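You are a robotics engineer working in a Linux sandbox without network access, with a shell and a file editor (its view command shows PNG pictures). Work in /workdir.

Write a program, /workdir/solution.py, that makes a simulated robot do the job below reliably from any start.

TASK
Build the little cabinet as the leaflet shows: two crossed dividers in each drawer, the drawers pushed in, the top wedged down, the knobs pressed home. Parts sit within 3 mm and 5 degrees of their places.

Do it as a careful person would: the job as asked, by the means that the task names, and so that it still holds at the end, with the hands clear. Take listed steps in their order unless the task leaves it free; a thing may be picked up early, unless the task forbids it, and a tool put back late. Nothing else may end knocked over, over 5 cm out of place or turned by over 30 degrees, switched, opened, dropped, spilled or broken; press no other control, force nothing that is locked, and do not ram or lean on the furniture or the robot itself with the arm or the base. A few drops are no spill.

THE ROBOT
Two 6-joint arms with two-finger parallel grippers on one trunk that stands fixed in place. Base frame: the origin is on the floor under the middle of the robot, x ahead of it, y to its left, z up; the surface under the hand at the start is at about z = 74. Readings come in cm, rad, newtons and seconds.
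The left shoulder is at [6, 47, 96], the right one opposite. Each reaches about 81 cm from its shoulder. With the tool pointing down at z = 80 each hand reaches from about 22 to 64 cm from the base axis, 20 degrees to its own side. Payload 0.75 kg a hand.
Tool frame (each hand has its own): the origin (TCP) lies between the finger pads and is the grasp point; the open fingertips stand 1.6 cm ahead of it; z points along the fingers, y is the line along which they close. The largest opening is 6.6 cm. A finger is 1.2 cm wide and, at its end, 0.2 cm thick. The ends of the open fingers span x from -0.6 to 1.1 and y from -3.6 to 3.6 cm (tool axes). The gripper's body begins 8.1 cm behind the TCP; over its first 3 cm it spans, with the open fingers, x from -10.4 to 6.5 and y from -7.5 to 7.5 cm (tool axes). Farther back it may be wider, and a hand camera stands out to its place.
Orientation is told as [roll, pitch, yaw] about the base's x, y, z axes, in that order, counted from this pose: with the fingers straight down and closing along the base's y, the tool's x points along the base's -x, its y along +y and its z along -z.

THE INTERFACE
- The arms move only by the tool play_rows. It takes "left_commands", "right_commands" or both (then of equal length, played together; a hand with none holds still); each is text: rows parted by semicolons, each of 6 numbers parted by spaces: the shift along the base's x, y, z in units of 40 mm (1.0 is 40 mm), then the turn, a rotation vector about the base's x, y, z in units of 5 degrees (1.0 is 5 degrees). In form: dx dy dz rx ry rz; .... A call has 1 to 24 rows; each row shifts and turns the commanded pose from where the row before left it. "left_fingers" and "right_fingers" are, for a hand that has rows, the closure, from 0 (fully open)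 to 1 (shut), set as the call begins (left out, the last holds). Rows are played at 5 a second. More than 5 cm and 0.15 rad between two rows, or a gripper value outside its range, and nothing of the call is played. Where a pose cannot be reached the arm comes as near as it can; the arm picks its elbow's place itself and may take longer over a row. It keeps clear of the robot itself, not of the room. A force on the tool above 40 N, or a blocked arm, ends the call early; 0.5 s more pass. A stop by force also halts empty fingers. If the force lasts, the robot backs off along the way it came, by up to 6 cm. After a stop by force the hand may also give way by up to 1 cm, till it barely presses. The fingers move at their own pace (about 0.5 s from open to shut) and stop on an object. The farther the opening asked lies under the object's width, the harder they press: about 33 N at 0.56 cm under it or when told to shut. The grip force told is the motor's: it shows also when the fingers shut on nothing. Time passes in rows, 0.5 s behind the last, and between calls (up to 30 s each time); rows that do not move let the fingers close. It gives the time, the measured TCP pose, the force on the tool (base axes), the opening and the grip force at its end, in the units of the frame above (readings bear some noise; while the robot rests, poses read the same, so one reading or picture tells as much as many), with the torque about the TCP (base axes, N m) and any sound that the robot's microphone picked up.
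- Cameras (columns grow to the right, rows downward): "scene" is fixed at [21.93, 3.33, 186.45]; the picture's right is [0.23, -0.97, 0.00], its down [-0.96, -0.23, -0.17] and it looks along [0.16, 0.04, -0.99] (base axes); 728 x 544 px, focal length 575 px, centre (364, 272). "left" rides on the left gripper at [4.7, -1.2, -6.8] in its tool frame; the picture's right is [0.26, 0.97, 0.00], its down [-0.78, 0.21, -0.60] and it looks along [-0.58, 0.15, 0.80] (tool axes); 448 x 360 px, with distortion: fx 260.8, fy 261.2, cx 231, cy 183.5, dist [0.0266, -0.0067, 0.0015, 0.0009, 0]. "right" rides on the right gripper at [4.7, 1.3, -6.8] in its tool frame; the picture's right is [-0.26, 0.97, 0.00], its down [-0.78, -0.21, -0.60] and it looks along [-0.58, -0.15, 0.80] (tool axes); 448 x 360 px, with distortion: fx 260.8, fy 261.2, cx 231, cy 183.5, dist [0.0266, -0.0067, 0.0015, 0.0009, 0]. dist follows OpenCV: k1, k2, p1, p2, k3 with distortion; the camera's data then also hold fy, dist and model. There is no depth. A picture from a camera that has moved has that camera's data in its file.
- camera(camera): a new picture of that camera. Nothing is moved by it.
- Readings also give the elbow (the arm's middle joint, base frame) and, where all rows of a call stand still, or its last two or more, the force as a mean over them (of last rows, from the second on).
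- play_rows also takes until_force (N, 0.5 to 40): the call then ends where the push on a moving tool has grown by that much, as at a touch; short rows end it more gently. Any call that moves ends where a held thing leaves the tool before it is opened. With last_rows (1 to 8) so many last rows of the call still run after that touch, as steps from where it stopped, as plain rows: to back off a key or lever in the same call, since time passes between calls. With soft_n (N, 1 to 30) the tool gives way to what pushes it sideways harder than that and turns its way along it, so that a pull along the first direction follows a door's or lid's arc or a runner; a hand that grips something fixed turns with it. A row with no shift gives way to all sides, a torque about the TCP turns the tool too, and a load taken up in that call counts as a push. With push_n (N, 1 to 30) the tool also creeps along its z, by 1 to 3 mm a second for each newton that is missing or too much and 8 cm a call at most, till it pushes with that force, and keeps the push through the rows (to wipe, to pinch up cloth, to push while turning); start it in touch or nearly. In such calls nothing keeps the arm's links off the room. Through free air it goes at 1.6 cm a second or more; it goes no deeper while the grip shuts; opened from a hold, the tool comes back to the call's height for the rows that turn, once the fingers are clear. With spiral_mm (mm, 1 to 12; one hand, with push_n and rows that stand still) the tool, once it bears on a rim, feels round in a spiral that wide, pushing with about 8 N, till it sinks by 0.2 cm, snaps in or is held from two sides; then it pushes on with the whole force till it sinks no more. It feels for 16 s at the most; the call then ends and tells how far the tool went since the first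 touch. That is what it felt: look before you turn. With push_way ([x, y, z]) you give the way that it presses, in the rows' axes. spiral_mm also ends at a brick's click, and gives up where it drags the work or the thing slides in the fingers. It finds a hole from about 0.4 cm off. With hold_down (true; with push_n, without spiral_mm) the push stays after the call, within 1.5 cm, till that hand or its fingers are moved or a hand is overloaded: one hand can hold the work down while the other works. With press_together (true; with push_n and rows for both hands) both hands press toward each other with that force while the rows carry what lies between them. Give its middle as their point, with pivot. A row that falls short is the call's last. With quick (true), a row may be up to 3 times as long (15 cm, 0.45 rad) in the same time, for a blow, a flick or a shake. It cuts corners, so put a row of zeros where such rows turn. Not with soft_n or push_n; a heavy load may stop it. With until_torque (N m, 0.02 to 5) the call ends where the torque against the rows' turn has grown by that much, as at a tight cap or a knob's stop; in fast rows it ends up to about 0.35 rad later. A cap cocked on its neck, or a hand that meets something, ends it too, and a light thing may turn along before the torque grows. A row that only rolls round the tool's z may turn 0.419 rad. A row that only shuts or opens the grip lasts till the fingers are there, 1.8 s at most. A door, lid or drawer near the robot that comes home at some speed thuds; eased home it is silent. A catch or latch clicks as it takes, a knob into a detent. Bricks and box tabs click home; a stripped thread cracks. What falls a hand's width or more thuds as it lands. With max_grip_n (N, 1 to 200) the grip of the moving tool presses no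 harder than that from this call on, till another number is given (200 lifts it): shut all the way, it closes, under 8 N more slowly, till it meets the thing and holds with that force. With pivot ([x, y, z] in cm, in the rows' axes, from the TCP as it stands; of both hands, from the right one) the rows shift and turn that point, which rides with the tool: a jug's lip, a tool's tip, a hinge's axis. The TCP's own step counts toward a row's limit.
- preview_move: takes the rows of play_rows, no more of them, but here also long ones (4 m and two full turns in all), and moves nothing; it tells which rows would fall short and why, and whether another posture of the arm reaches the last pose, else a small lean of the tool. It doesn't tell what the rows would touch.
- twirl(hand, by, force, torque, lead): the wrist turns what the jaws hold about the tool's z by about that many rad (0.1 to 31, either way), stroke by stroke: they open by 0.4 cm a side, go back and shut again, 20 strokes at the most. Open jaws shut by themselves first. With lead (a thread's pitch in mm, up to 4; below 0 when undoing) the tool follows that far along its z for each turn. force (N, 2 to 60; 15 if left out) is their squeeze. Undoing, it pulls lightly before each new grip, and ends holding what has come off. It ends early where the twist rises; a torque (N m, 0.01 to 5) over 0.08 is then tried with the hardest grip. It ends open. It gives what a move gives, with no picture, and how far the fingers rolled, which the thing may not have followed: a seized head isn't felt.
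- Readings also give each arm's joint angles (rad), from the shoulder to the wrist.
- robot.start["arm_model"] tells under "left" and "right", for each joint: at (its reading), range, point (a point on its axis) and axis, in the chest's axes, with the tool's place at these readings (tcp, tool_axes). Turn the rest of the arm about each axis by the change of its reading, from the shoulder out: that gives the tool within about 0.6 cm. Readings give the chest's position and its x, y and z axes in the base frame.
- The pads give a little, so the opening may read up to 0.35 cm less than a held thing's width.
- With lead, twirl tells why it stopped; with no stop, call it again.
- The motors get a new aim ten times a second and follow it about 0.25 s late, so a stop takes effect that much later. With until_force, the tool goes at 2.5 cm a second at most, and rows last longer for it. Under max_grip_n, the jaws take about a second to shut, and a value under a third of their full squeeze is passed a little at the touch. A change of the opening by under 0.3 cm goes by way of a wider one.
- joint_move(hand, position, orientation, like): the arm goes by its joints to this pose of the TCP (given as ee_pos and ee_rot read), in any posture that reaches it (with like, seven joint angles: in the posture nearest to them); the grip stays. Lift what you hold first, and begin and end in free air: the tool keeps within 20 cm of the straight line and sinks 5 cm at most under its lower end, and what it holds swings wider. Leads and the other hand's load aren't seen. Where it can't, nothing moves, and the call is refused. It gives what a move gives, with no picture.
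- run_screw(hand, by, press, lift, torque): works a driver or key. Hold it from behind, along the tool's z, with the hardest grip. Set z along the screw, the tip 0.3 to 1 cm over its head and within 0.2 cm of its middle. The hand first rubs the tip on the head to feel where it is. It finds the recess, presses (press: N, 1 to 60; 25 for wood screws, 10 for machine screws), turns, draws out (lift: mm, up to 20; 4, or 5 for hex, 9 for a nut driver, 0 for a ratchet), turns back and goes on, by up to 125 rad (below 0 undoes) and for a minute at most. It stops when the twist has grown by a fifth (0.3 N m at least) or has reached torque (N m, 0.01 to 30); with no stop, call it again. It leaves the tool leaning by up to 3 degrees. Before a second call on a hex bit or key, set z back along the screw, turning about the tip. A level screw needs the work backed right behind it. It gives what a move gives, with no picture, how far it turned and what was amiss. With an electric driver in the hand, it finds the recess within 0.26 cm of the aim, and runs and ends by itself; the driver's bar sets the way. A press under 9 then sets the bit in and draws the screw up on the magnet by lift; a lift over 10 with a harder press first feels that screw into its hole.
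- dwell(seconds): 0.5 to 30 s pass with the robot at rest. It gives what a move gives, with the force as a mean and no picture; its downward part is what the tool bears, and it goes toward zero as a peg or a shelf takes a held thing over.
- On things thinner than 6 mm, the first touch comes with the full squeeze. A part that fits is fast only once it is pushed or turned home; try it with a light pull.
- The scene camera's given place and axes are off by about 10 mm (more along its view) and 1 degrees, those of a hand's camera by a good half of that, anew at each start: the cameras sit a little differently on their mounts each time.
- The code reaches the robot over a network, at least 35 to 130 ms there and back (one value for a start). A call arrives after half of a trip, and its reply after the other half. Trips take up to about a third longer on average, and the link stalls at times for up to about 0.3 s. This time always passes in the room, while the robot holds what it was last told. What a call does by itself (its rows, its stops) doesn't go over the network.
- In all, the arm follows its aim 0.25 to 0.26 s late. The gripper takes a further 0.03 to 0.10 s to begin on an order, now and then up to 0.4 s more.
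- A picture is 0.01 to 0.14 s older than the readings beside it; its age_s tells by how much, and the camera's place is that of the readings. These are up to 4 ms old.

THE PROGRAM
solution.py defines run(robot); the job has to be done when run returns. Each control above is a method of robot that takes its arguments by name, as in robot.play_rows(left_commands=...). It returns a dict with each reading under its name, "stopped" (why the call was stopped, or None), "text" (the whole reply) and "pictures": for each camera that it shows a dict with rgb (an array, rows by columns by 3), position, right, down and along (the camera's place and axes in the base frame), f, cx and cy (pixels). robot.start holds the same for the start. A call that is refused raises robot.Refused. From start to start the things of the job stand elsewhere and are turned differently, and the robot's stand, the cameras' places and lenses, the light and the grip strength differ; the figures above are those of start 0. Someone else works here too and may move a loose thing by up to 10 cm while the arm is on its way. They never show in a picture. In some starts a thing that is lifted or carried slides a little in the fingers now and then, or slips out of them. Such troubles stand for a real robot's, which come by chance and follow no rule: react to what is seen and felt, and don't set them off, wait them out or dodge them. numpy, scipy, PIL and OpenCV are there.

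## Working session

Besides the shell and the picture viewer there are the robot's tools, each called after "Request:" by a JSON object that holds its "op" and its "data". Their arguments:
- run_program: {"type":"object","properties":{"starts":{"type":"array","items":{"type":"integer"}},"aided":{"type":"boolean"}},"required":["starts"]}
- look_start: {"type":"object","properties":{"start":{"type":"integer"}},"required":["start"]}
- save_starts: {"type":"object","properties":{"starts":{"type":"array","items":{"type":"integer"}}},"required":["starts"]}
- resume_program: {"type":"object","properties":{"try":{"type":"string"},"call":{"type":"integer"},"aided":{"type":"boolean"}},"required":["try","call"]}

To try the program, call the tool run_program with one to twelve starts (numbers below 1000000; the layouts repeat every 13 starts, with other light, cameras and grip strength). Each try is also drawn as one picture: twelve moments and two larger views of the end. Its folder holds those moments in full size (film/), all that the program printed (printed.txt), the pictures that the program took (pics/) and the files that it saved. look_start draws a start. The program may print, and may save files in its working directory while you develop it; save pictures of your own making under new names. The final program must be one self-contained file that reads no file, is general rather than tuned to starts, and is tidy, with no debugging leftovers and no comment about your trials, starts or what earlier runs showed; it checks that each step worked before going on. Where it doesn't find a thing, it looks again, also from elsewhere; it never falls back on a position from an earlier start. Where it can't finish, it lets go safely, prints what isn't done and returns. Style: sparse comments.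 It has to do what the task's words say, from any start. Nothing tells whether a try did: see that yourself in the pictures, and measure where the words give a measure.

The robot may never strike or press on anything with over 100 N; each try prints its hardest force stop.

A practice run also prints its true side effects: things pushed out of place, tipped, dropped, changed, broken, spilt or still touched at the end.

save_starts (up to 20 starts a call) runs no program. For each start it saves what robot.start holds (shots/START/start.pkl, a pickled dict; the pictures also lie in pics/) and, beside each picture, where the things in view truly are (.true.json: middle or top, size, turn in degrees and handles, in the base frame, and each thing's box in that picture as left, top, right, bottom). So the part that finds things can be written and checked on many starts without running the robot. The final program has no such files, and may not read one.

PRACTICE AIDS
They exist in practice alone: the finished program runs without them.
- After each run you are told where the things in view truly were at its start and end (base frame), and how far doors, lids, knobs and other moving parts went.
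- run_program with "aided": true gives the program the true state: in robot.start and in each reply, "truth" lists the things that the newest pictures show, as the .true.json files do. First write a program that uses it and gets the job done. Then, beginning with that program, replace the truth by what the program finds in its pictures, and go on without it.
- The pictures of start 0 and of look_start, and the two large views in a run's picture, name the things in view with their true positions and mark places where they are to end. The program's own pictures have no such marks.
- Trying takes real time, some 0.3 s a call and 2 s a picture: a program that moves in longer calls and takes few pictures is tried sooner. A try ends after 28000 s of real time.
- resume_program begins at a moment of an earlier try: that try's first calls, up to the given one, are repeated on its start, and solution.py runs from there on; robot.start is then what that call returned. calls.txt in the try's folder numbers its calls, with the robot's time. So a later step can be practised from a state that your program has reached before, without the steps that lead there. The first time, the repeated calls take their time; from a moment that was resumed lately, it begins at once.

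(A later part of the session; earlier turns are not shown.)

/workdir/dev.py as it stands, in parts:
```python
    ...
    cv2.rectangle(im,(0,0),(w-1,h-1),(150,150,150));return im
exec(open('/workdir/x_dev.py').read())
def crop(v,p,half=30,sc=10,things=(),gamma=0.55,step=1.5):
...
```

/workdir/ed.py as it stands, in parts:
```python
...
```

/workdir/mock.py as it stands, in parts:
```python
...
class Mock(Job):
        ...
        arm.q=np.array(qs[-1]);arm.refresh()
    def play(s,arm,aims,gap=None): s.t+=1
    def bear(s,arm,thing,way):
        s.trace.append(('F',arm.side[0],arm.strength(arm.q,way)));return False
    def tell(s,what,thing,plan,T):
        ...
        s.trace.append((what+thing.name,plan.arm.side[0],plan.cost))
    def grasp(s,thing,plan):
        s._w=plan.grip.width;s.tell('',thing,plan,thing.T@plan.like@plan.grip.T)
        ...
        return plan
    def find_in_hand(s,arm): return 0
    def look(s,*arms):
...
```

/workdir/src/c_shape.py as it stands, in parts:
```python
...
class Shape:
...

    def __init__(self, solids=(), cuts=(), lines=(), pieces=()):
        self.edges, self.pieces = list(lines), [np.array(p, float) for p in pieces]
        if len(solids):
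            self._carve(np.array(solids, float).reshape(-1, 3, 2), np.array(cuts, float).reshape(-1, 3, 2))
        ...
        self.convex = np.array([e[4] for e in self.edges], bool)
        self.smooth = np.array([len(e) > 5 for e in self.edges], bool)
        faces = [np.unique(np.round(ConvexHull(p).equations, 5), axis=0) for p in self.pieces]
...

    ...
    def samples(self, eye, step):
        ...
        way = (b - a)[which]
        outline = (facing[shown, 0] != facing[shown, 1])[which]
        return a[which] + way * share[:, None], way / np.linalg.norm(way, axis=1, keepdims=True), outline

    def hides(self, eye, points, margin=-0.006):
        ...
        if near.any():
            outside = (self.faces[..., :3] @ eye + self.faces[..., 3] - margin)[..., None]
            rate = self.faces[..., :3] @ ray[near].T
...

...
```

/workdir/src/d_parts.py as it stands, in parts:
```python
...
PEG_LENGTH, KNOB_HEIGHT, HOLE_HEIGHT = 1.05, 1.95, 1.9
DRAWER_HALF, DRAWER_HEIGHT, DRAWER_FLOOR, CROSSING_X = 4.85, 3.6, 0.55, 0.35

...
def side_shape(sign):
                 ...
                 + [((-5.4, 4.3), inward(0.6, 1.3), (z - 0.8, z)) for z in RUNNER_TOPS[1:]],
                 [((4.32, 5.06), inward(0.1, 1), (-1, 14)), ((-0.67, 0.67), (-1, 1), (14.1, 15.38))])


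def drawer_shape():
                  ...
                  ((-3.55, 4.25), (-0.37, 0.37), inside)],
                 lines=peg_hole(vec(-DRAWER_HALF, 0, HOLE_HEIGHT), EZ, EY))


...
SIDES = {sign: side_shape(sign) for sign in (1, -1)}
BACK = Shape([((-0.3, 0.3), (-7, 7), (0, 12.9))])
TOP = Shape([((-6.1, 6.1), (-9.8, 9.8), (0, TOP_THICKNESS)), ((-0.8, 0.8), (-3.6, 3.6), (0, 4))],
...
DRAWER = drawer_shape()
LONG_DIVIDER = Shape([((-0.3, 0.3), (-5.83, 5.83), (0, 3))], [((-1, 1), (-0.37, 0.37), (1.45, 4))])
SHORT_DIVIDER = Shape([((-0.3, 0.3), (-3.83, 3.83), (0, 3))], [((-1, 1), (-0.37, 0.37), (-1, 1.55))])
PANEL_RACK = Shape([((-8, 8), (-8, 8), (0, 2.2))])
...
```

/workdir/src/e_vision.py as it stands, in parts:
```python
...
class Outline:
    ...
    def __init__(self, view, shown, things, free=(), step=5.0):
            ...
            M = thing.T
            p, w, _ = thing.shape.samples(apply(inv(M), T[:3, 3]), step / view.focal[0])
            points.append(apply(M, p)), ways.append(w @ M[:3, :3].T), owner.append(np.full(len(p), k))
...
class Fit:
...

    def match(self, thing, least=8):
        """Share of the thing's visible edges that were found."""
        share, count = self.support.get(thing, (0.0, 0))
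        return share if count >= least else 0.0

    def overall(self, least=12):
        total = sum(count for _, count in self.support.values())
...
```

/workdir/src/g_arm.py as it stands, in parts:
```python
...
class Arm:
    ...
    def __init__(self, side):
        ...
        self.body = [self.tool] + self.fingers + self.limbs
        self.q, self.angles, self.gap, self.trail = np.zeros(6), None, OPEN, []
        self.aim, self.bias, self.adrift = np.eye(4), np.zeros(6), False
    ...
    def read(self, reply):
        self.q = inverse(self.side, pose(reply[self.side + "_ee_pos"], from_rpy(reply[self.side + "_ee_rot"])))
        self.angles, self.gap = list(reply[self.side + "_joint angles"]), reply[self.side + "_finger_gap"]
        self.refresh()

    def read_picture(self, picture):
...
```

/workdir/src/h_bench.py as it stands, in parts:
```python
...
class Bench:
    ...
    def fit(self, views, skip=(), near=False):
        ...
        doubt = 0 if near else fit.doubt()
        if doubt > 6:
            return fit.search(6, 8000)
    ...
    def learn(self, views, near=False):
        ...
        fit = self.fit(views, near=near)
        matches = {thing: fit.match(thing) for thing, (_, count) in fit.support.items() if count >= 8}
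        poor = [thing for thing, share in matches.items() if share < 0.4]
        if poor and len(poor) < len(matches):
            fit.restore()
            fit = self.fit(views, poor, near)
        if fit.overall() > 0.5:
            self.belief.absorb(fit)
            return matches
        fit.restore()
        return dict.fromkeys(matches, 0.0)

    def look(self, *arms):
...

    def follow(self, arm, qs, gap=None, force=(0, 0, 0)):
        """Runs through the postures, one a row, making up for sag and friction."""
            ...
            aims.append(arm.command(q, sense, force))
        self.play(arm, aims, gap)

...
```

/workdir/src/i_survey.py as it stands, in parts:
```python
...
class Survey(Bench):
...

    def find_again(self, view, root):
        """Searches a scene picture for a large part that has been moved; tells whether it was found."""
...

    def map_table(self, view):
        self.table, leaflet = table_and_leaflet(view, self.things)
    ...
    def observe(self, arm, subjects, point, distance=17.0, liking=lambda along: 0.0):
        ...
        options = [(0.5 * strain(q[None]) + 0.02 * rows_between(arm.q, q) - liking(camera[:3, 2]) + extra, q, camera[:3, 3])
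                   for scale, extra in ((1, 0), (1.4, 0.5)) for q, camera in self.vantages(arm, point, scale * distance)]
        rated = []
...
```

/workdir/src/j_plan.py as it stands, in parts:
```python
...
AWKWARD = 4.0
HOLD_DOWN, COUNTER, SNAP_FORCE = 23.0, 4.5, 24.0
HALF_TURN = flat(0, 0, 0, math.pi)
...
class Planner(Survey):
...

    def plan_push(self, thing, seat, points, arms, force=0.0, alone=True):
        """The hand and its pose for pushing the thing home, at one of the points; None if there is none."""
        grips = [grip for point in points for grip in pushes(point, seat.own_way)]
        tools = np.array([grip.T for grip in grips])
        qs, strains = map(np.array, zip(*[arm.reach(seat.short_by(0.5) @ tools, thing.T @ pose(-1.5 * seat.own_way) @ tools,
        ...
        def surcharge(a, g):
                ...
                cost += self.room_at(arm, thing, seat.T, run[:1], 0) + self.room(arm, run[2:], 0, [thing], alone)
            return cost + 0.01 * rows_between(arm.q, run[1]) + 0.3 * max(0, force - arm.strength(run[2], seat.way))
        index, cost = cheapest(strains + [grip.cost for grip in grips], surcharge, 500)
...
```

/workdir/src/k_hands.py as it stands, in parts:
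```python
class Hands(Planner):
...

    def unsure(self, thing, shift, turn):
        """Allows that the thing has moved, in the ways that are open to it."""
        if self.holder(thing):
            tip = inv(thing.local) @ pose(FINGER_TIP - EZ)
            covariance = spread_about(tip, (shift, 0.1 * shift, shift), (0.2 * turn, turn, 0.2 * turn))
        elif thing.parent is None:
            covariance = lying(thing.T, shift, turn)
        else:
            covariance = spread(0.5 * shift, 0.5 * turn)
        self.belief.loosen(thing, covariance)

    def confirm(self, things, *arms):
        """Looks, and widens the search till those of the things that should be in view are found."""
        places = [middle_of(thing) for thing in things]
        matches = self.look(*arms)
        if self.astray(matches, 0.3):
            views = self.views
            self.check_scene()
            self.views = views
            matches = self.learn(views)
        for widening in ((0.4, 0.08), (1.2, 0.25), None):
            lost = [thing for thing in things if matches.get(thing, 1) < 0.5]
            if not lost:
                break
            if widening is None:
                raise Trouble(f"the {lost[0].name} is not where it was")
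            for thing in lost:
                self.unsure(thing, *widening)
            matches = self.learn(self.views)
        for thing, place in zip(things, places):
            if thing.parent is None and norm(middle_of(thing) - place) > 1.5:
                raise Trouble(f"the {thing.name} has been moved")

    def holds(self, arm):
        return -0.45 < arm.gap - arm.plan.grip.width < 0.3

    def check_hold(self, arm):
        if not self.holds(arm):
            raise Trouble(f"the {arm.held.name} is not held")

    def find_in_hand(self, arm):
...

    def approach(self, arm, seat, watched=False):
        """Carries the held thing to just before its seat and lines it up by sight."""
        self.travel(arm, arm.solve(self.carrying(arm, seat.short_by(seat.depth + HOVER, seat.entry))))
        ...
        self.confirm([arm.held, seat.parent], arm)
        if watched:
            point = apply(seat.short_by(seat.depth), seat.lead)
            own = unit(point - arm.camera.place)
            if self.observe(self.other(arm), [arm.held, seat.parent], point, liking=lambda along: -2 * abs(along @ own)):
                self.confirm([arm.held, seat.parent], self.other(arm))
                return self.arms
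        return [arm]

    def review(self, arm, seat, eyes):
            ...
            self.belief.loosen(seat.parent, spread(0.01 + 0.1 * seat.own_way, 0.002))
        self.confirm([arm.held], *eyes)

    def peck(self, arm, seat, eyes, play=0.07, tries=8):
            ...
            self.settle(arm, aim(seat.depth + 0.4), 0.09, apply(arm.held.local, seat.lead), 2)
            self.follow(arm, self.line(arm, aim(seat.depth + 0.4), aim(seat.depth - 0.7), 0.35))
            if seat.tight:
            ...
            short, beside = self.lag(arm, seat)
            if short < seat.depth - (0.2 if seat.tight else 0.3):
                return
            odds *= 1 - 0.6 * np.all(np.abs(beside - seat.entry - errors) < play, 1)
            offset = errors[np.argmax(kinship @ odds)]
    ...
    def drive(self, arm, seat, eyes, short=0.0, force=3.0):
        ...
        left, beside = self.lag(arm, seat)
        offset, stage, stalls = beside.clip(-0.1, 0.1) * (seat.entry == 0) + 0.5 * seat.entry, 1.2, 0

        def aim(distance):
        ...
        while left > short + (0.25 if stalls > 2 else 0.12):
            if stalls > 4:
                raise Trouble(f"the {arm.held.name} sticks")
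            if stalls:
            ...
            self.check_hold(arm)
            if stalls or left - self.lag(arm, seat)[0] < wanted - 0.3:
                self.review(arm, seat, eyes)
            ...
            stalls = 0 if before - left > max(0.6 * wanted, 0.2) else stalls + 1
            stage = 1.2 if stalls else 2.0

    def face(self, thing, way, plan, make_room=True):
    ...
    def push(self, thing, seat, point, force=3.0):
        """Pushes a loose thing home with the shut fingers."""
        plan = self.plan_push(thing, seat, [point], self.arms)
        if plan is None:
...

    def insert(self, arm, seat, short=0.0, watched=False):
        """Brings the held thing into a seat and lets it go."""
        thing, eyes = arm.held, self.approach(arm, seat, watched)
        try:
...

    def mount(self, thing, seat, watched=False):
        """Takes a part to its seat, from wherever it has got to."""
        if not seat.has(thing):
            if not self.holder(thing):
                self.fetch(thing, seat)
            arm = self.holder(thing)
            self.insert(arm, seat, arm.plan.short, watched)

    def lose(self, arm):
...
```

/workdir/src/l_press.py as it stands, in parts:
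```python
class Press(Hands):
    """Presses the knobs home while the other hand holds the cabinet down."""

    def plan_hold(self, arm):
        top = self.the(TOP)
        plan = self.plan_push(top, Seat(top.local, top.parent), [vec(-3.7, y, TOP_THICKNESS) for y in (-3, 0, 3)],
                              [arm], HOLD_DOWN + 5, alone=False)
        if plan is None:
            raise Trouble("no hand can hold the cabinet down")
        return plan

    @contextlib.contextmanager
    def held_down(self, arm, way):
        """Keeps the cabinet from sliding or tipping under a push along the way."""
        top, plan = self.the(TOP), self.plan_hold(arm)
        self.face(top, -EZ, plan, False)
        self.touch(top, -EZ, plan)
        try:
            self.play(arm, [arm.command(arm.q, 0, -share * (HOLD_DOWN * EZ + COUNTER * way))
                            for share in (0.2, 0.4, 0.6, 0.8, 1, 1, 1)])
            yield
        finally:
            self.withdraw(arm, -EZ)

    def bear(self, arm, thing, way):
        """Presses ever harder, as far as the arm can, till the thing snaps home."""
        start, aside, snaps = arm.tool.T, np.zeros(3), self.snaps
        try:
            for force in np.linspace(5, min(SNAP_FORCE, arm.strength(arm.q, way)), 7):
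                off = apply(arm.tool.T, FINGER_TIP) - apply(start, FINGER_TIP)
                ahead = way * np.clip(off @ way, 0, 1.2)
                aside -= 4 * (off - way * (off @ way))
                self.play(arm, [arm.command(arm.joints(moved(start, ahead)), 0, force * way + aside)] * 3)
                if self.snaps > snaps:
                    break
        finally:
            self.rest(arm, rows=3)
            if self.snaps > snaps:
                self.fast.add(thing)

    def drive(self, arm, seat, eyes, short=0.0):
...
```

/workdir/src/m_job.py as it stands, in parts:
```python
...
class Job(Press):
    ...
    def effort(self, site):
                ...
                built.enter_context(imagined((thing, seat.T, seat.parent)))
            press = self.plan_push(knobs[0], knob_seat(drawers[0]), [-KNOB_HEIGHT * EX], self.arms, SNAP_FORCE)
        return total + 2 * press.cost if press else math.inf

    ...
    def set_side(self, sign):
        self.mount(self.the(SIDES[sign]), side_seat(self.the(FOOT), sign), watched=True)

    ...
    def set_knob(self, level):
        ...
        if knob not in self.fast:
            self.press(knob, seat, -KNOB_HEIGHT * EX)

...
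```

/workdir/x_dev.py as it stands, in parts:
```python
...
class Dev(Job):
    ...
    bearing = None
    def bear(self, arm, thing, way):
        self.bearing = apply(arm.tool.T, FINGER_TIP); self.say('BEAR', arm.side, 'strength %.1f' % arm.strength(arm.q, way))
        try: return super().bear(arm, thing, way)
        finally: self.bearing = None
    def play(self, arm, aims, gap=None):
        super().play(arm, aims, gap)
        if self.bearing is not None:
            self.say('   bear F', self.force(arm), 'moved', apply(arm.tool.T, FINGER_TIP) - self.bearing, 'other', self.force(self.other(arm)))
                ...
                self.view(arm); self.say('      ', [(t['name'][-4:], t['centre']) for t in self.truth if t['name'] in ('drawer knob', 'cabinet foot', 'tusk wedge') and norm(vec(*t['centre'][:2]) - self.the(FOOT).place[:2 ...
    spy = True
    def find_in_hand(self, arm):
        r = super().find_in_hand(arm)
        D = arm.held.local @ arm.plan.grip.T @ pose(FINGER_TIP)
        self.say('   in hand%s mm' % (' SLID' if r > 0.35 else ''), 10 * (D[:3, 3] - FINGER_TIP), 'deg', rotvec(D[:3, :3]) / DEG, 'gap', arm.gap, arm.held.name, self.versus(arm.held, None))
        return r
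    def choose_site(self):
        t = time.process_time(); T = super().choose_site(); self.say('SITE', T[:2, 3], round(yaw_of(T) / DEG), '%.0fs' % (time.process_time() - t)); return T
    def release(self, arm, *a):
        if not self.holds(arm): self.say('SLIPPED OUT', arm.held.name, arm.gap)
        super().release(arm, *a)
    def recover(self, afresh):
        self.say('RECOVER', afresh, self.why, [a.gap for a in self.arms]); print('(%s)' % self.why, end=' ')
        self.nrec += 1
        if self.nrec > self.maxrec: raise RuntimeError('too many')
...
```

```bash
cd /workdir; python3 - <<'E'
from ed import *
# bevel
sub('c','''    def __init__(self, solids=(), cuts=(), lines=(), pieces=()):
        self.edges, self.pieces = list(lines), [np.array(p, float) for p in pieces]
''','''    def __init__(self, solids=(), cuts=(), lines=(), pieces=(), bevel=0.0):
        self.edges, self.pieces, self.bevel = list(lines), [np.array(p, float) for p in pieces], bevel
''','''        self.smooth = np''','''        self.ends -= bevel * (self.normals.sum(1) * self.convex[:, None])[:, None]
        self.smooth = np''','self.faces[..., 3] - margin)','self.faces[..., 3] + self.bevel - margin)',
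'''        outline = (facing[shown, 0] != facing[shown, 1])[which]
        return a[which] + way * share[:, None], way / np.linalg.norm(way, axis=1, keepdims=True), outline
''','''        return a[which] + way * share[:, None], way / np.linalg.norm(way, axis=1, keepdims=True)
''')
sub('e','p, w, _ = thing.shape.samples','p, w = thing.shape.samples')
sub('d','((-0.67, 0.67), (-1, 1), (14.1, 15.38))])','((-0.67, 0.67), (-1, 1), (14.1, 15.38))], bevel=0.012)',
'EZ, EY))\n','EZ, EY), bevel=0.012)\n',
'BACK = Shape([((-0.3, 0.3), (-7, 7), (0, 12.9))])','BACK = Shape([((-0.3, 0.3), (-7, 7), (0, 12.9))], bevel=0.015)',
'(1.45, 4))])','(1.45, 4))], bevel=0.018)','(-1, 1.55))])','(-1, 1.55))], bevel=0.018)')
# pooled matches
sub('e','''    def match(self, thing, least=8):
        """Share of the thing's visible edges that were found."""
        share, count = self.support.get(thing, (0.0, 0))
        return share if count >= least else 0.0

''','''    def matches(self):
        """For each thing that shows well enough, the share of its edges that were found; for one on the table, together
        with all that it bears."""
        found = {}
        for thing in self.things:
            members = [entry for other, entry in self.support.items() if other is thing or other.root is thing]
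            total = sum(count for _, count in members)
            if total >= (25 if thing.parent is None and thing.shape.radius > 5 else 8):
                found[thing] = sum(share * count for share, count in members) / total
        return found

''')
sub('h','''        matches = {thing: fit.match(thing) for thing, (_, count) in fit.support.items() if count >= 8}
        poor = [thing for thing, share in matches.items() if share < 0.4]
        if poor and len(poor) < len(matches):
            fit.restore()
            fit = self.fit(views, poor, near)
        if fit.overall() > 0.5:
            self.belief.absorb(fit)
            return matches
        fit.restore()
        return dict.fromkeys(matches, 0.0)
''','''        matches = fit.matches()
        poor = [thing for thing, share in matches.items() if share < (0.4 if thing.parent else 0.52)]
        if poor:
            fit.restore()
            fit = self.fit(views, poor, near)
        if fit.overall() > 0.5:
            self.belief.absorb(fit)
            return matches
        fit.restore()
        return dict.fromkeys(matches, 0.0)
''','''        if doubt > 6:''','''        if not shown:
            return fit
        if doubt > 6:''')
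cut('h','    def play(self','    def follow(self','''    def rows(self, arm, aims):
        rows = []
        for q in aims:
            T = forward(arm.side, q)[0]
            shift, turn = between(arm.aim, T)
            count = 1 + int(max(norm(shift) / 4.9, norm(turn) / 0.148))
            rows += [" ".join(f"{v / count:.6f}" for v in (*(shift / 4), *(turn / DEG / 5)))] * count
            arm.aim = T
        return rows

    def play(self, aims, gap=None):
        """Sends each of the arms through its commanded postures."""
        rows = {arm.side: self.rows(arm, qs) for arm, qs in aims.items()}
        count = max(map(len, rows.values()))
        fingers = {} if gap is None else {side + "_fingers": float(np.clip(1 - gap / OPEN, 0, 1)) for side in rows}
        for first in range(0, count, 24):
            commands = {side + "_commands": ";".join((own + ["0 0 0 0 0 0"] * (count - len(own)))[first:first + 24])
                        for side, own in rows.items()}
            reply = self.take(self.robot.play_rows(**commands, **fingers))
            self.forces = {arm: np.array(reply[arm.side + "_ft_force"]) for arm in self.arms}
            if reply["stopped"]:
                self.cast_off(*self.arms)
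                raise Trouble(f"a move was stopped: {reply['stopped']}")

''')
sub('h','self.play(arm, aims, gap)','self.play({arm: aims}, gap)','''            self.forces = {arm: np.array(reply[arm.side + "_ft_force"]) for arm in self.arms}
''','')
sub('g','''        self.angles, self.gap = list(reply[self.side + "_joint angles"]), reply[self.side + "_finger_gap"]
''','''        self.angles, self.gap = list(reply[self.side + "_joint angles"]), reply[self.side + "_finger_gap"]
        self.force = vec(*reply[self.side + "_ft_force"])
''','self.q, self.angles, self.gap, self.trail = np.zeros(6), None, OPEN, []','self.q, self.angles, self.gap, self.force, self.trail = np.zeros(6), None, OPEN, np.zeros(3), []')
cut('i','    def find_again','    def map_table','''    def find_again(self, view, root, match):
        """Searches a scene picture for a better place of a large part; tells how well it then matches."""
        members, before = [root] + [thing for thing in self.things if thing.parent and thing.root is root], root.local
        found = self.spot(view, members, yaw_of(before) / DEG + np.arange(-45, 46, 5))
        if found < max(0.65, match + 0.08) or norm(root.place - before[:3, 3]) > 20:
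            root.local = before
            return match
        self.belief.reset(root, lying(root.T, 0.3, 0.03, 0.02, 0.002))
        self.learn([view], near=True)
        return found

    def astray(self, matches, limit):
        """The large parts on the table that do not match the pictures."""
        return [thing for thing, share in matches.items() if share < limit and thing.parent is None and thing.shape not in RESTS]

    def check_scene(self):
        """Looks at the whole table and finds anew what has been moved; tells whether all was found."""
        matches = self.look(None)
        return all([self.find_again(self.views[0], thing, matches[thing]) > 0.55 for thing in self.astray(matches, 0.7)])

''')
sub('i','for scale, extra in ((1, 0), (1.4, 0.5))','for scale, extra in ((1, 0), (1.4, 0.5), (2, 1.5))')
cut('k','    def unsure','    def holds','''    def unsure(self, thing, shift, turn):
        """Allows that the thing has moved, in the ways that are open to it."""
        if self.holder(thing):
            tip = inv(thing.local) @ pose(FINGER_TIP - EZ)
            covariance = spread_about(tip, (shift, 0.1 * shift, shift), (0.2 * turn, turn, 0.2 * turn))
        elif thing.parent is None:
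            covariance = lying(thing.T, shift, turn)
        else:
            covariance = spread(min(0.5 * shift, 0.3), min(0.5 * turn, 0.06))
        self.belief.loosen(thing, covariance)

    def confirm(self, things, *arms):
        """Looks, and widens the search till those of the things that should be in view are found, with what bears them."""
        bases = {thing.root: middle_of(thing.root) for thing in things if thing.root in self.things}
        matches, views = self.look(*arms), self.views
        if any(thing in bases for thing in self.astray(matches, 0.52)):
            self.check_scene()
            matches, self.views = self.learn(views), views
        for widening in ((0.4, 0.08), (1.2, 0.25), None):
            lost = ([thing for thing in bases if matches.get(thing, 1) < 0.52]
                    or [thing for thing in things if matches.get(thing, 1) < 0.5])
            if not lost:
                break
            if widening is None:
                raise Trouble(f"the {lost[0].name} is not where it was")
            for thing in lost:
                self.unsure(thing, *widening)
            matches = self.learn(views)
        for thing, place in bases.items():
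            if norm(middle_of(thing) - place) > 1.5:
                raise Trouble(f"the {thing.name} has been moved")

    def inspect(self, thing):
        """Looks at a mounted thing with either free hand; a small part that is not there is taken for lost."""
        point, matches = middle_of(thing), []
        for arm in sorted(self.arms, key=lambda arm: norm(point - SHOULDER[arm.side])):
            if max(matches, default=0) < 0.55 and not arm.held and self.observe(arm, [thing], point):
                self.unsure(thing, 0.4, 0.04)
                self.confirm([thing.root], arm)
                matches.append(self.learn(self.views).get(thing, 1))
        if max(matches, default=1) < 0.55:
            if thing.shape in RESTS and thing not in self.fast:
                self.things.remove(thing)
            raise Trouble(f"the {thing.name} is not in its place")

''')
cut('k','    def find_in_hand','    def grasp','''    def find_in_hand(self, arm):
        """Looks at the held thing, which may have slid in the fingers; tells how far it is from the planned grip."""
        self.check_hold(arm)
        thing, start = arm.held, arm.held.local
        self.views = [self.view(arm)]

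        def tried(local, shift, turn, odds):
            thing.local = local
            prior = spread_about(inv(local) @ pose(FINGER_TIP), (shift, 0.04, shift), (0.015, turn, 0.015))
            fit = Fit(self.views, [thing], self.things, [thing], prior, 4).search(1, 500)
            return fit.score * odds, fit.overall(), thing.local, prior
        results, down = [tried(start, 0.1, 0.012, 1.0)], arm.tool.T[2, :3] * (-1, 0, -1)
        drops, turns = ((0, 0.6, 1.2, 1.8), (0, -0.17, 0.17, -0.5, 0.5)) if results[0][1] < 0.75 else ((0,), (0,))
        results += [tried(moved(start, drop * down, turn * EY, FINGER_TIP), 0.25, 0.06, 0.65 if drop or turn else 0.78)
                    for drop in drops for turn in turns]
        _, match, local, prior = max(results, key=lambda result: result[0])
        thing.local = local if match > 0.5 else start
        if match <= 0.5:
            raise Trouble(f"the {thing.name} is not to be seen in the hand")
        self.belief.loosen(thing, prior / 4)
        self.learn(self.views)
        off = thing.local @ arm.plan.grip.T
        return max(norm(apply(off, FINGER_TIP) - FINGER_TIP), 4 * norm(rotvec(off[:3, :3])))

''')
sub('k','''        self.confirm([arm.held], *eyes)
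''','''        self.confirm([arm.held, seat.root], *eyes)
''','''            self.follow(arm, self.line(arm, aim(seat.depth + 0.4), aim(seat.depth - 0.7), 0.35))''',
'''            self.follow(arm, self.line(arm, aim(seat.depth + 0.4), aim(seat.depth - 0.65), 0.35))''',
'''            if short < seat.depth - (0.2 if seat.tight else 0.3):
                return
''','''            if short < seat.depth - (0.18 if seat.tight else 0.33) and norm(beside - seat.entry) < 0.35:
                return
''','''+ 0.5 * seat.entry, 1.2, 0
''','''+ 0.5 * seat.entry, 0.9, 0
''','''            if stalls > 4:
''','''            if stalls > 4 or left > seat.depth - 0.15:
''','''            if stalls or left - self.lag(arm, seat)[0] < wanted - 0.3:''','''            if stage < 1 or -arm.force @ seat.way > 7 or left - self.lag(arm, seat)[0] < wanted - 0.3:''',
'''            stage = 1.2 if stalls else 2.0
''','''            stage = 0.9 if stalls else 1.8
''','''        if not seat.has(thing):
            if not self.holder(thing):
                self.fetch(thing, seat)
            arm = self.holder(thing)
            self.insert(arm, seat, arm.plan.short, watched)
''','''        if seat.has(thing):
            return self.inspect(thing)
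        if not self.holder(thing):
            self.fetch(thing, seat)
        arm = self.holder(thing)
        self.insert(arm, seat, arm.plan.short)
''','def mount(self, thing, seat, watched=False)','def mount(self, thing, seat)',
'def insert(self, arm, seat, short=0.0, watched=False)','def insert(self, arm, seat, short=0.0)','self.approach(arm, seat, watched)','self.approach(arm, seat)',
'def approach(self, arm, seat, watched=False)','def approach(self, arm, seat)',
'''        if watched:
            point = apply(seat.short_by(seat.depth), seat.lead)
            own = unit(point - arm.camera.place)
            if self.observe(self.other(arm), [arm.held, seat.parent], point, liking=lambda along: -2 * abs(along @ own)):
                self.confirm([arm.held, seat.parent], self.other(arm))
                return self.arms
        return [arm]
''','''        point = apply(seat.short_by(seat.depth), seat.lead)
        own = unit(point - arm.camera.place)
        if not self.observe(self.other(arm), [arm.held, seat.parent], point, liking=lambda along: -2 * abs(along @ own)):
            return [arm]
        self.confirm([arm.held, seat.parent], self.other(arm))
        return self.arms
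''','and lines it up by sight."""','and lines it up by sight; tells which hands see it."""')
s=open('src/m_job.py').read().replace(', watched=True','');open('src/m_job.py','w').write(s)
sub('j','HOLD_DOWN, COUNTER, SNAP_FORCE = 23.0, 4.5, 24.0','HOLD_DOWN, COUNTER, SNAP_FORCE = 23.0, 0.4, 24.0',
'''    def plan_push(self, thing, seat, points, arms, force=0.0, alone=True):
        """The hand and its pose for pushing the thing home, at one of the points; None if there is none."""
        grips = [grip for point in points for grip in pushes(point, seat.own_way)]
''','''    def plan_push(self, thing, seat, point, arms, force, alone=True):
        """The hand and its pose for pushing the thing home at a point, with a force; None if there is none."""
        grips = list(pushes(point, seat.own_way))
''','0.3 * max(0, force - arm.strength(run[2], seat.way))','0.3 * max(0, norm(force) - arm.strength(run[2], unit(force)))')
sub('k','self.plan_push(thing, seat, [point], self.arms)','self.plan_push(thing, seat, point, self.arms, force * seat.way)')
sub('m','''            press = self.plan_push(knobs[0], knob_seat(drawers[0]), [-KNOB_HEIGHT * EX], self.arms, SNAP_FORCE)
''','''            press = self.plan_press(knobs[0], knob_seat(drawers[0]))
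''','self.press(knob, seat, -KNOB_HEIGHT * EX)','self.press(knob, seat)')
open('src/l_press.py','w').write('''class Press(Hands):
    """Presses the knobs home while the other hand holds the cabinet down."""

    @contextlib.contextmanager
    def held_down(self, arm, way):
        """Keeps the cabinet from sliding or tipping; gives the arm's commanded posture for a push along the way."""
        top = self.the(TOP)

        def answer(push):
            return -HOLD_DOWN * EZ - COUNTER * push * way
        plan = self.plan_push(top, Seat(top.local, top.parent), vec(-3.7, 0, TOP_THICKNESS), [arm],
                              1.15 * answer(SNAP_FORCE), alone=False)
        if plan is None:
            raise Trouble("no hand can hold the cabinet down")
        self.face(top, -EZ, plan, False)
        self.touch(top, -EZ, plan)
        q = arm.q
        try:
            self.play({arm: [arm.command(q, 0, share * answer(0)) for share in (0.2, 0.4, 0.6, 0.8, 1, 1)]})
            yield lambda push: arm.command(q, 0, answer(push))
        finally:
            self.withdraw(arm, -EZ)

    def bear(self, arm, thing, way, bracing):
        """Presses ever harder, as far as the arm can, till the thing snaps home."""
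        start, aside, snaps, other = arm.tool.T, np.zeros(3), self.snaps, self.other(arm)
        try:
            for force in np.linspace(5, min(SNAP_FORCE, 1.05 * arm.strength(arm.q, way)), 8):
                off = apply(arm.tool.T, FINGER_TIP) - apply(start, FINGER_TIP)
                ahead = way * np.clip(off @ way, 0, 0.6)
                aside -= 4 * (off - way * (off @ way))
                self.play({arm: [arm.command(arm.joints(moved(start, ahead)), 0, force * way + aside)] * 2,
                           other: [bracing(force)] * 2})
                if self.snaps > snaps:
                    break
            self.play({arm: [arm.command(arm.q, 0)] * 3, other: [bracing(0)] * 3})
        finally:
            self.unsure(self.the(FOOT), 0.1, 0.01)
            if self.snaps > snaps:
                self.fast.add(thing)

    def drive(self, arm, seat, eyes, short=0.0):
        if seat.tight:
            with self.held_down(self.other(arm), seat.way) as bracing:
                self.bear(arm, arm.held, seat.way, bracing)
        else:
            super().drive(arm, seat, eyes, short)

    def plan_press(self, knob, seat):
        return self.plan_push(knob, seat, KNOB_HEAD, self.arms, SNAP_FORCE * seat.way)

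    def press(self, knob, seat):
        """Presses a knob home with the shut fingers."""
        plan = self.plan_press(knob, seat)
        if plan is None:
            raise Trouble("no hand reaches the knob to press it")
        arm = plan.arm
        self.face(knob, seat.own_way, plan)
        with self.held_down(self.other(arm), seat.way) as bracing:
            self.touch(knob, seat.own_way, plan)
            try:
                self.bear(arm, knob, seat.way, bracing)
            finally:
                self.withdraw(arm, seat.way)
        if knob not in self.fast:
            raise Trouble("the knob does not snap home")
        self.seated(knob, seat)
        self.confirm([knob], arm)
''')
sub('d','DRAWER_HALF, DRAWER_HEIGHT','KNOB_HEAD = -KNOB_HEIGHT * EX\nDRAWER_HALF, DRAWER_HEIGHT')
sub('x_dev.py','''    def bear(self, arm, thing, way):
        self.bearing = apply(arm.tool.T, FINGER_TIP); self.say('BEAR', arm.side, 'strength %.1f' % arm.strength(arm.q, way))
        try: return super().bear(arm, thing, way)''','''    def bear(self, arm, thing, way, *a):
        self.bearing = apply(arm.tool.T, FINGER_TIP); self.say('BEAR', arm.side, 'strength %.1f' % arm.strength(arm.q, way))
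        try: return super().bear(arm, thing, way, *a)''','''    def play(self, arm, aims, gap=None):
        super().play(arm, aims, gap)
''','''    def play(self, aims, gap=None):
        super().play(aims, gap); arm = next(iter(aims))
''','    spy = True','    spy = False')
sub('mock.py','def play(s,arm,aims,gap=None)','def play(s,aims,gap=None)','''def bear(s,arm,thing,way):
        s.trace.append(('F',arm.side[0],arm.strength(arm.q,way)));return False''','''def bear(s,arm,thing,way,*a):
        s.trace.append(('F',arm.side[0],arm.strength(arm.q,way)))
        if arm.strength(arm.q,way)>20: s.fast.add(thing)''')
E
```

```text
(no output)
```

```bash
cd /workdir && wc -l src/*.py && cat mk.sh ed.py && cat cfg.json && cat src/l_press.py src/m_job.py
```

```text
   111 src/a_geom.py
    45 src/b_kin.py
   141 src/c_shape.py
    85 src/d_parts.py
   295 src/e_vision.py
   139 src/f_find.py
   165 src/g_arm.py
   296 src/h_bench.py
   220 src/i_survey.py
   239 src/j_plan.py
   366 src/k_hands.py
    68 src/l_press.py
   184 src/m_job.py
  2354 total
#!/bin/bash
cd /workdir; python3 build.py $(cd src; ls *.py | sed 's/.py//') "$@"
def sub(p,*pairs):
    p=p if '.' in p else [f for f in __import__('glob').glob('/workdir/src/'+p+'_*.py')][0]
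    s=open(p).read()
    for a,b in zip(pairs[::2],pairs[1::2]):
        assert s.count(a)==1,(p,a,s.count(a))
        s=s.replace(a,b)
    open(p,'w').write(s)
def cut(p,a,b,new):
    p=p if '.' in p else [f for f in __import__('glob').glob('/workdir/src/'+p+'_*.py')][0]
    s=open(p).read();i=s.index(a);k=s.index(b,i) if b else len(s)
    open(p,'w').write(s[:i]+new+s[k:])
{"resume":"/workdir/runs/030_start2/cp_0569_wedge-1.pkl","first":"knob0","last":"knob2"}
class Press(Hands):
    """Presses the knobs home while the other hand holds the cabinet down."""

    @contextlib.contextmanager
    def held_down(self, arm, way):
        """Keeps the cabinet from sliding or tipping; gives the arm's commanded posture for a push along the way."""
        top = self.the(TOP)

        def answer(push):
            return -HOLD_DOWN * EZ - COUNTER * push * way
        plan = self.plan_push(top, Seat(top.local, top.parent), vec(-3.7, 0, TOP_THICKNESS), [arm],
                              1.15 * answer(SNAP_FORCE), alone=False)
        if plan is None:
            raise Trouble("no hand can hold the cabinet down")
        self.face(top, -EZ, plan, False)
        self.touch(top, -EZ, plan)
        q = arm.q
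        try:
            self.play({arm: [arm.command(q, 0, share * answer(0)) for share in (0.2, 0.4, 0.6, 0.8, 1, 1)]})
            yield lambda push: arm.command(q, 0, answer(push))
        finally:
            self.withdraw(arm, -EZ)

    def bear(self, arm, thing, way, bracing):
        """Presses ever harder, as far as the arm can, till the thing snaps home."""
        start, aside, snaps, other = arm.tool.T, np.zeros(3), self.snaps, self.other(arm)
        try:
            for force in np.linspace(5, min(SNAP_FORCE, 1.05 * arm.strength(arm.q, way)), 8):
                off = apply(arm.tool.T, FINGER_TIP) - apply(start, FINGER_TIP)
                ahead = way * np.clip(off @ way, 0, 0.6)
                aside -= 4 * (off - way * (off @ way))
                self.play({arm: [arm.command(arm.joints(moved(start, ahead)), 0, force * way + aside)] * 2,
                           other: [bracing(force)] * 2})
                if self.snaps > snaps:
                    break
            self.play({arm: [arm.command(arm.q, 0)] * 3, other: [bracing(0)] * 3})
        finally:
            self.unsure(self.the(FOOT), 0.1, 0.01)
            if self.snaps > snaps:
                self.fast.add(thing)

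    def drive(self, arm, seat, eyes, short=0.0):
        if seat.tight:
            with self.held_down(self.other(arm), seat.way) as bracing:
                self.bear(arm, arm.held, seat.way, bracing)
        else:
            super().drive(arm, seat, eyes, short)

    def plan_press(self, knob, seat):
        return self.plan_push(knob, seat, KNOB_HEAD, self.arms, SNAP_FORCE * seat.way)

    def press(self, knob, seat):
        """Presses a knob home with the shut fingers."""
        plan = self.plan_press(knob, seat)
        if plan is None:
            raise Trouble("no hand reaches the knob to press it")
        arm = plan.arm
        self.face(knob, seat.own_way, plan)
        with self.held_down(self.other(arm), seat.way) as bracing:
            self.touch(knob, seat.own_way, plan)
            try:
                self.bear(arm, knob, seat.way, bracing)
            finally:
                self.withdraw(arm, seat.way)
        if knob not in self.fast:
            raise Trouble("the knob does not snap home")
        self.seated(knob, seat)
        self.confirm([knob], arm)
BUILDING_ROOM = Shape([((-7, 8), (-10.1, 10.1), (-2.2, 17)), ((-18, 0), (-7.5, 7.5), (-0.6, 13))])
# With the stretch behind the cabinet, where no hand can reach once it stands.
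CLEARING = Shape(pieces=BUILDING_ROOM.pieces + [box_corners((0, 22), (-12, 12), (-2.2, 3))])


def side_seat(foot, sign):
    return Seat(pose((0, sign * SIDE_Y, 0)), foot, TENON_DEPTH, box_corners((-3, 3), (0,), (-TENON_DEPTH,)))


def back_seat(foot):
    return Seat(pose((GROOVE_X, 0, 0)), foot, SIDE_HEIGHT, (7 * EY, -7 * EY), shorts=(0.0, 0.7, 1.4, 2.1, 2.8))


def divider_seat(drawer, shape):
    return Seat(flat(CROSSING_X, 0, DRAWER_FLOOR, QUARTER * (shape is SHORT_DIVIDER)), drawer, DRAWER_HEIGHT - DRAWER_FLOOR,
                (shape.low * EY, shape.high * EY))


def drawer_seat(foot, level):
    return Seat(pose((-0.55, 0, RUNNER_TOPS[level])), foot, 9.9, box_corners((DRAWER_HALF,), (-6.5, 6.5), (1.8,)), EX,
                (0, 0, 0.25 if level == 2 else 0.1), (0.0, 2.0, 3.0, 3.7, 4.3, 5.0))


def top_seat(foot):
    return Seat(pose((0, 0, SIDE_HEIGHT)), foot, TENON_TOP - SIDE_HEIGHT, (SIDE_Y * EY, -SIDE_Y * EY))


def wedge_seat(foot, sign):
    return Seat(flat(0, sign * (SIDE_Y + 0.3), SIDE_HEIGHT + TOP_THICKNESS, -sign * QUARTER), foot, 2.6, [(2.3, 0, 0.4)], EX,
                (0, 0, 0.15), (0.0, 1.2))


def knob_seat(drawer):
    return Seat(pose((-DRAWER_HALF, 0, HOLE_HEIGHT)), drawer, PEG_LENGTH, [PEG_LENGTH * EX], EX, tight=True)


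class Job(Press):
    """The leaflet's steps."""

    def begin(self):
        self.find_mounts()
        for arm in self.arms:
            self.place_joints(arm, PARKED[arm.side])
        view = self.view()
        self.find_large_parts(view)
        self.map_table(view)
        self.find_arm_errors()
        self.look(None)
        self.map_table(self.views[0])
        self.note_small_parts(self.views[0])

    def sites(self):
        """Poses of the foot at which the large things leave room to build, the likeliest first, each with a cost."""
        foot = self.the(FOOT)
        places = np.array(list(itertools.product(range(40, 53), range(-6, 17), range(-20, 21, 10))))
        poses = [flat(x, y, TABLE + FOOT_HEIGHT, yaw * DEG) for x, y, yaw in places]
        things = self.obstacles([foot])
        gaps = self.gaps_at(BUILDING_ROOM, poses, [thing for thing in things if thing.shape not in RESTS])
        crowding = 3 * np.exp(-np.abs(gaps) / 0.8) + 2 * (self.gaps_at(BUILDING_ROOM, poses, things) < 0.3)
        odds = crowding + (((places - (45, 3, -5)) / (5, 10, 20)) ** 2).sum(1) + self.rng.uniform(size=len(places))
        return [(poses[k], crowding[k]) for k in np.argsort(odds) if gaps[k] > 0.3]

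    def effort(self, site):
        """What the building would cost with the foot at a site."""
        foot, drawers = self.the(FOOT), self.all_of(DRAWER)
        knobs = [thing for thing in self.things + self.spots if thing.shape is KNOB] + [part(KNOB)] * 3
        steps = [(foot, Seat(site)), *[(self.the(SIDES[sign]), side_seat(foot, sign)) for sign in (1, -1)],
                 (self.the(BACK), back_seat(foot)), *[(drawer, drawer_seat(foot, k)) for k, drawer in enumerate(drawers)],
                 (self.the(TOP), top_seat(foot)), *[(part(WEDGE), wedge_seat(foot, sign)) for sign in (1, -1)],
                 (knobs[0], knob_seat(drawers[0])), (knobs[1], knob_seat(drawers[2]))]
        total = 0
        with contextlib.ExitStack() as built:
            for thing, seat in steps:
                placings = self.placings(thing, seat)
                plan = self.plan(thing, placings)
                cost = cheapest(placings.bounds, placings.surcharge)[1] + 3
                if plan is None and (cost == math.inf or thing.shape in (FOOT, *SIDES.values())):
                    return math.inf
                total += min(cost, plan.cost) if plan else cost
                built.enter_context(imagined((thing, seat.T, seat.parent)))
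            press = self.plan_press(knobs[0], knob_seat(drawers[0]))
        return total + 2 * press.cost if press else math.inf

    def choose_site(self):
        rated = []
        for site, crowding in self.sites()[:80]:
            with imagined(*[(thing, moved(thing.T, -50 * EZ), None) for thing in self.in_the_way(site, RESTS)]):
                cost = self.effort(site) + crowding
            if cost < math.inf:
                rated.append((cost, site))
            if len(rated) == 8:
                break
        if not rated:
            raise Trouble("there is no room to build")
        return min(rated, key=lambda entry: entry[0])[1]

    def in_the_way(self, site, shapes, room=BUILDING_ROOM):
        return [thing for thing in self.things + self.spots if thing.parent is None and thing.shape in shapes
                and self.gaps_at(room, [site], [thing])[0] < 0.2]

    def clear(self, site):
        for thing in self.in_the_way(site, RESTS, CLEARING):
            thing = self.identify(thing) if thing in self.spots else thing
            if thing:
                beside = math.copysign(22, thing.place[1] - site[1, 3])
                self.relocate(thing, apply(site, (-8, beside, 0))[:2], avoid=[Frame(site, None, CLEARING)])
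        for thing in self.in_the_way(site, RESTS):
            raise Trouble(f"a {thing.name} is in the way")

    def part_for(self, shape, seat):
        """The part that is in the seat or in a hand; else the loose one that is easiest to bring there."""
        for thing in self.all_of(shape):
            if seat.has(thing) or self.holder(thing):
                return thing
        if shape in RESTS:
            self.find_small_part(shape)
        loose = [thing for thing in self.all_of(shape) if thing.parent is None or thing.parent.shape is DIVIDER_RACK]
        blocking = self.in_the_way(self.the(FOOT).T, [shape])
        return min(loose, key=lambda thing: (thing not in blocking, self.cost_of(thing, self.placings(thing, seat)), -thing.place[0]))

    def set_foot(self):
        foot = self.the(FOOT)
        if not self.holder(foot):
            for arm in self.arms:
                if arm.held:
                    self.put_back(arm)
            self.site = self.choose_site()
            self.clear(self.site)
            self.fetch(foot, Seat(self.site))
        self.lay_down(self.holder(foot), self.site)

    def set_side(self, sign):
        self.mount(self.the(SIDES[sign]), side_seat(self.the(FOOT), sign))

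    def set_back(self):
        self.mount(self.the(BACK), back_seat(self.the(FOOT)))

    def set_divider(self, drawer, shape):
        if self.holder(drawer):
            self.put_back(self.holder(drawer))
        seat = divider_seat(drawer, shape)
        divider = self.part_for(shape, seat)

        def effort():
            cost = self.cost_of(divider, self.placings(divider, seat))
            return cost if cost < 2 else math.inf
        if divider.root.shape is DIVIDER_RACK and effort() == math.inf:
            self.relocate(drawer, drawer.place[:2], effort, [Frame(self.the(FOOT).T, None, BUILDING_ROOM)])
        self.mount(divider, seat)

    def set_drawer(self, level):
        seat = drawer_seat(self.the(FOOT), level)
        drawer = self.part_for(DRAWER, seat)
        self.mount(drawer, seat)
        if norm(drawer.place - seat.place) > 0.2:
            self.push(drawer, seat, vec(-DRAWER_HALF, 0, 2.95))

    def set_top(self):
        self.mount(self.the(TOP), top_seat(self.the(FOOT)))

    def set_wedge(self, sign):
        seat = wedge_seat(self.the(FOOT), sign)
        wedge = self.part_for(WEDGE, seat)
        self.mount(wedge, seat)
        if norm(wedge.place - seat.place) > 0.3:
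            self.push(wedge, seat, vec(-2.3, 0, 0.65), 1.5)

    def set_knob(self, level):
        seat = knob_seat(sorted(self.all_of(DRAWER), key=lambda drawer: drawer.place[2])[level])
        knob = self.part_for(KNOB, seat)
        self.mount(knob, seat)
        if knob not in self.fast:
            self.press(knob, seat)

    def steps(self):
        """What is to be done, in order: a name, the method and its arguments."""
        drawers, levels = sorted(self.all_of(DRAWER), key=lambda drawer: drawer.place[0]), ("bottom", "middle", "top")
        return ([("foot", self.set_foot)] + [(NAMES[SIDES[sign]], self.set_side, sign) for sign in (1, -1)]
                + [("back", self.set_back)]
                + [(f"{NAMES[shape]} {k + 1}", self.set_divider, drawer, shape)
                   for k, drawer in enumerate(drawers) for shape in (LONG_DIVIDER, SHORT_DIVIDER)]
                + [(f"{name} drawer", self.set_drawer, k) for k, name in enumerate(levels)] + [("top", self.set_top)]
                + [("left wedge", self.set_wedge, 1), ("right wedge", self.set_wedge, -1)]
                + [(f"{name} knob", self.set_knob, k) for k, name in enumerate(levels)])
```

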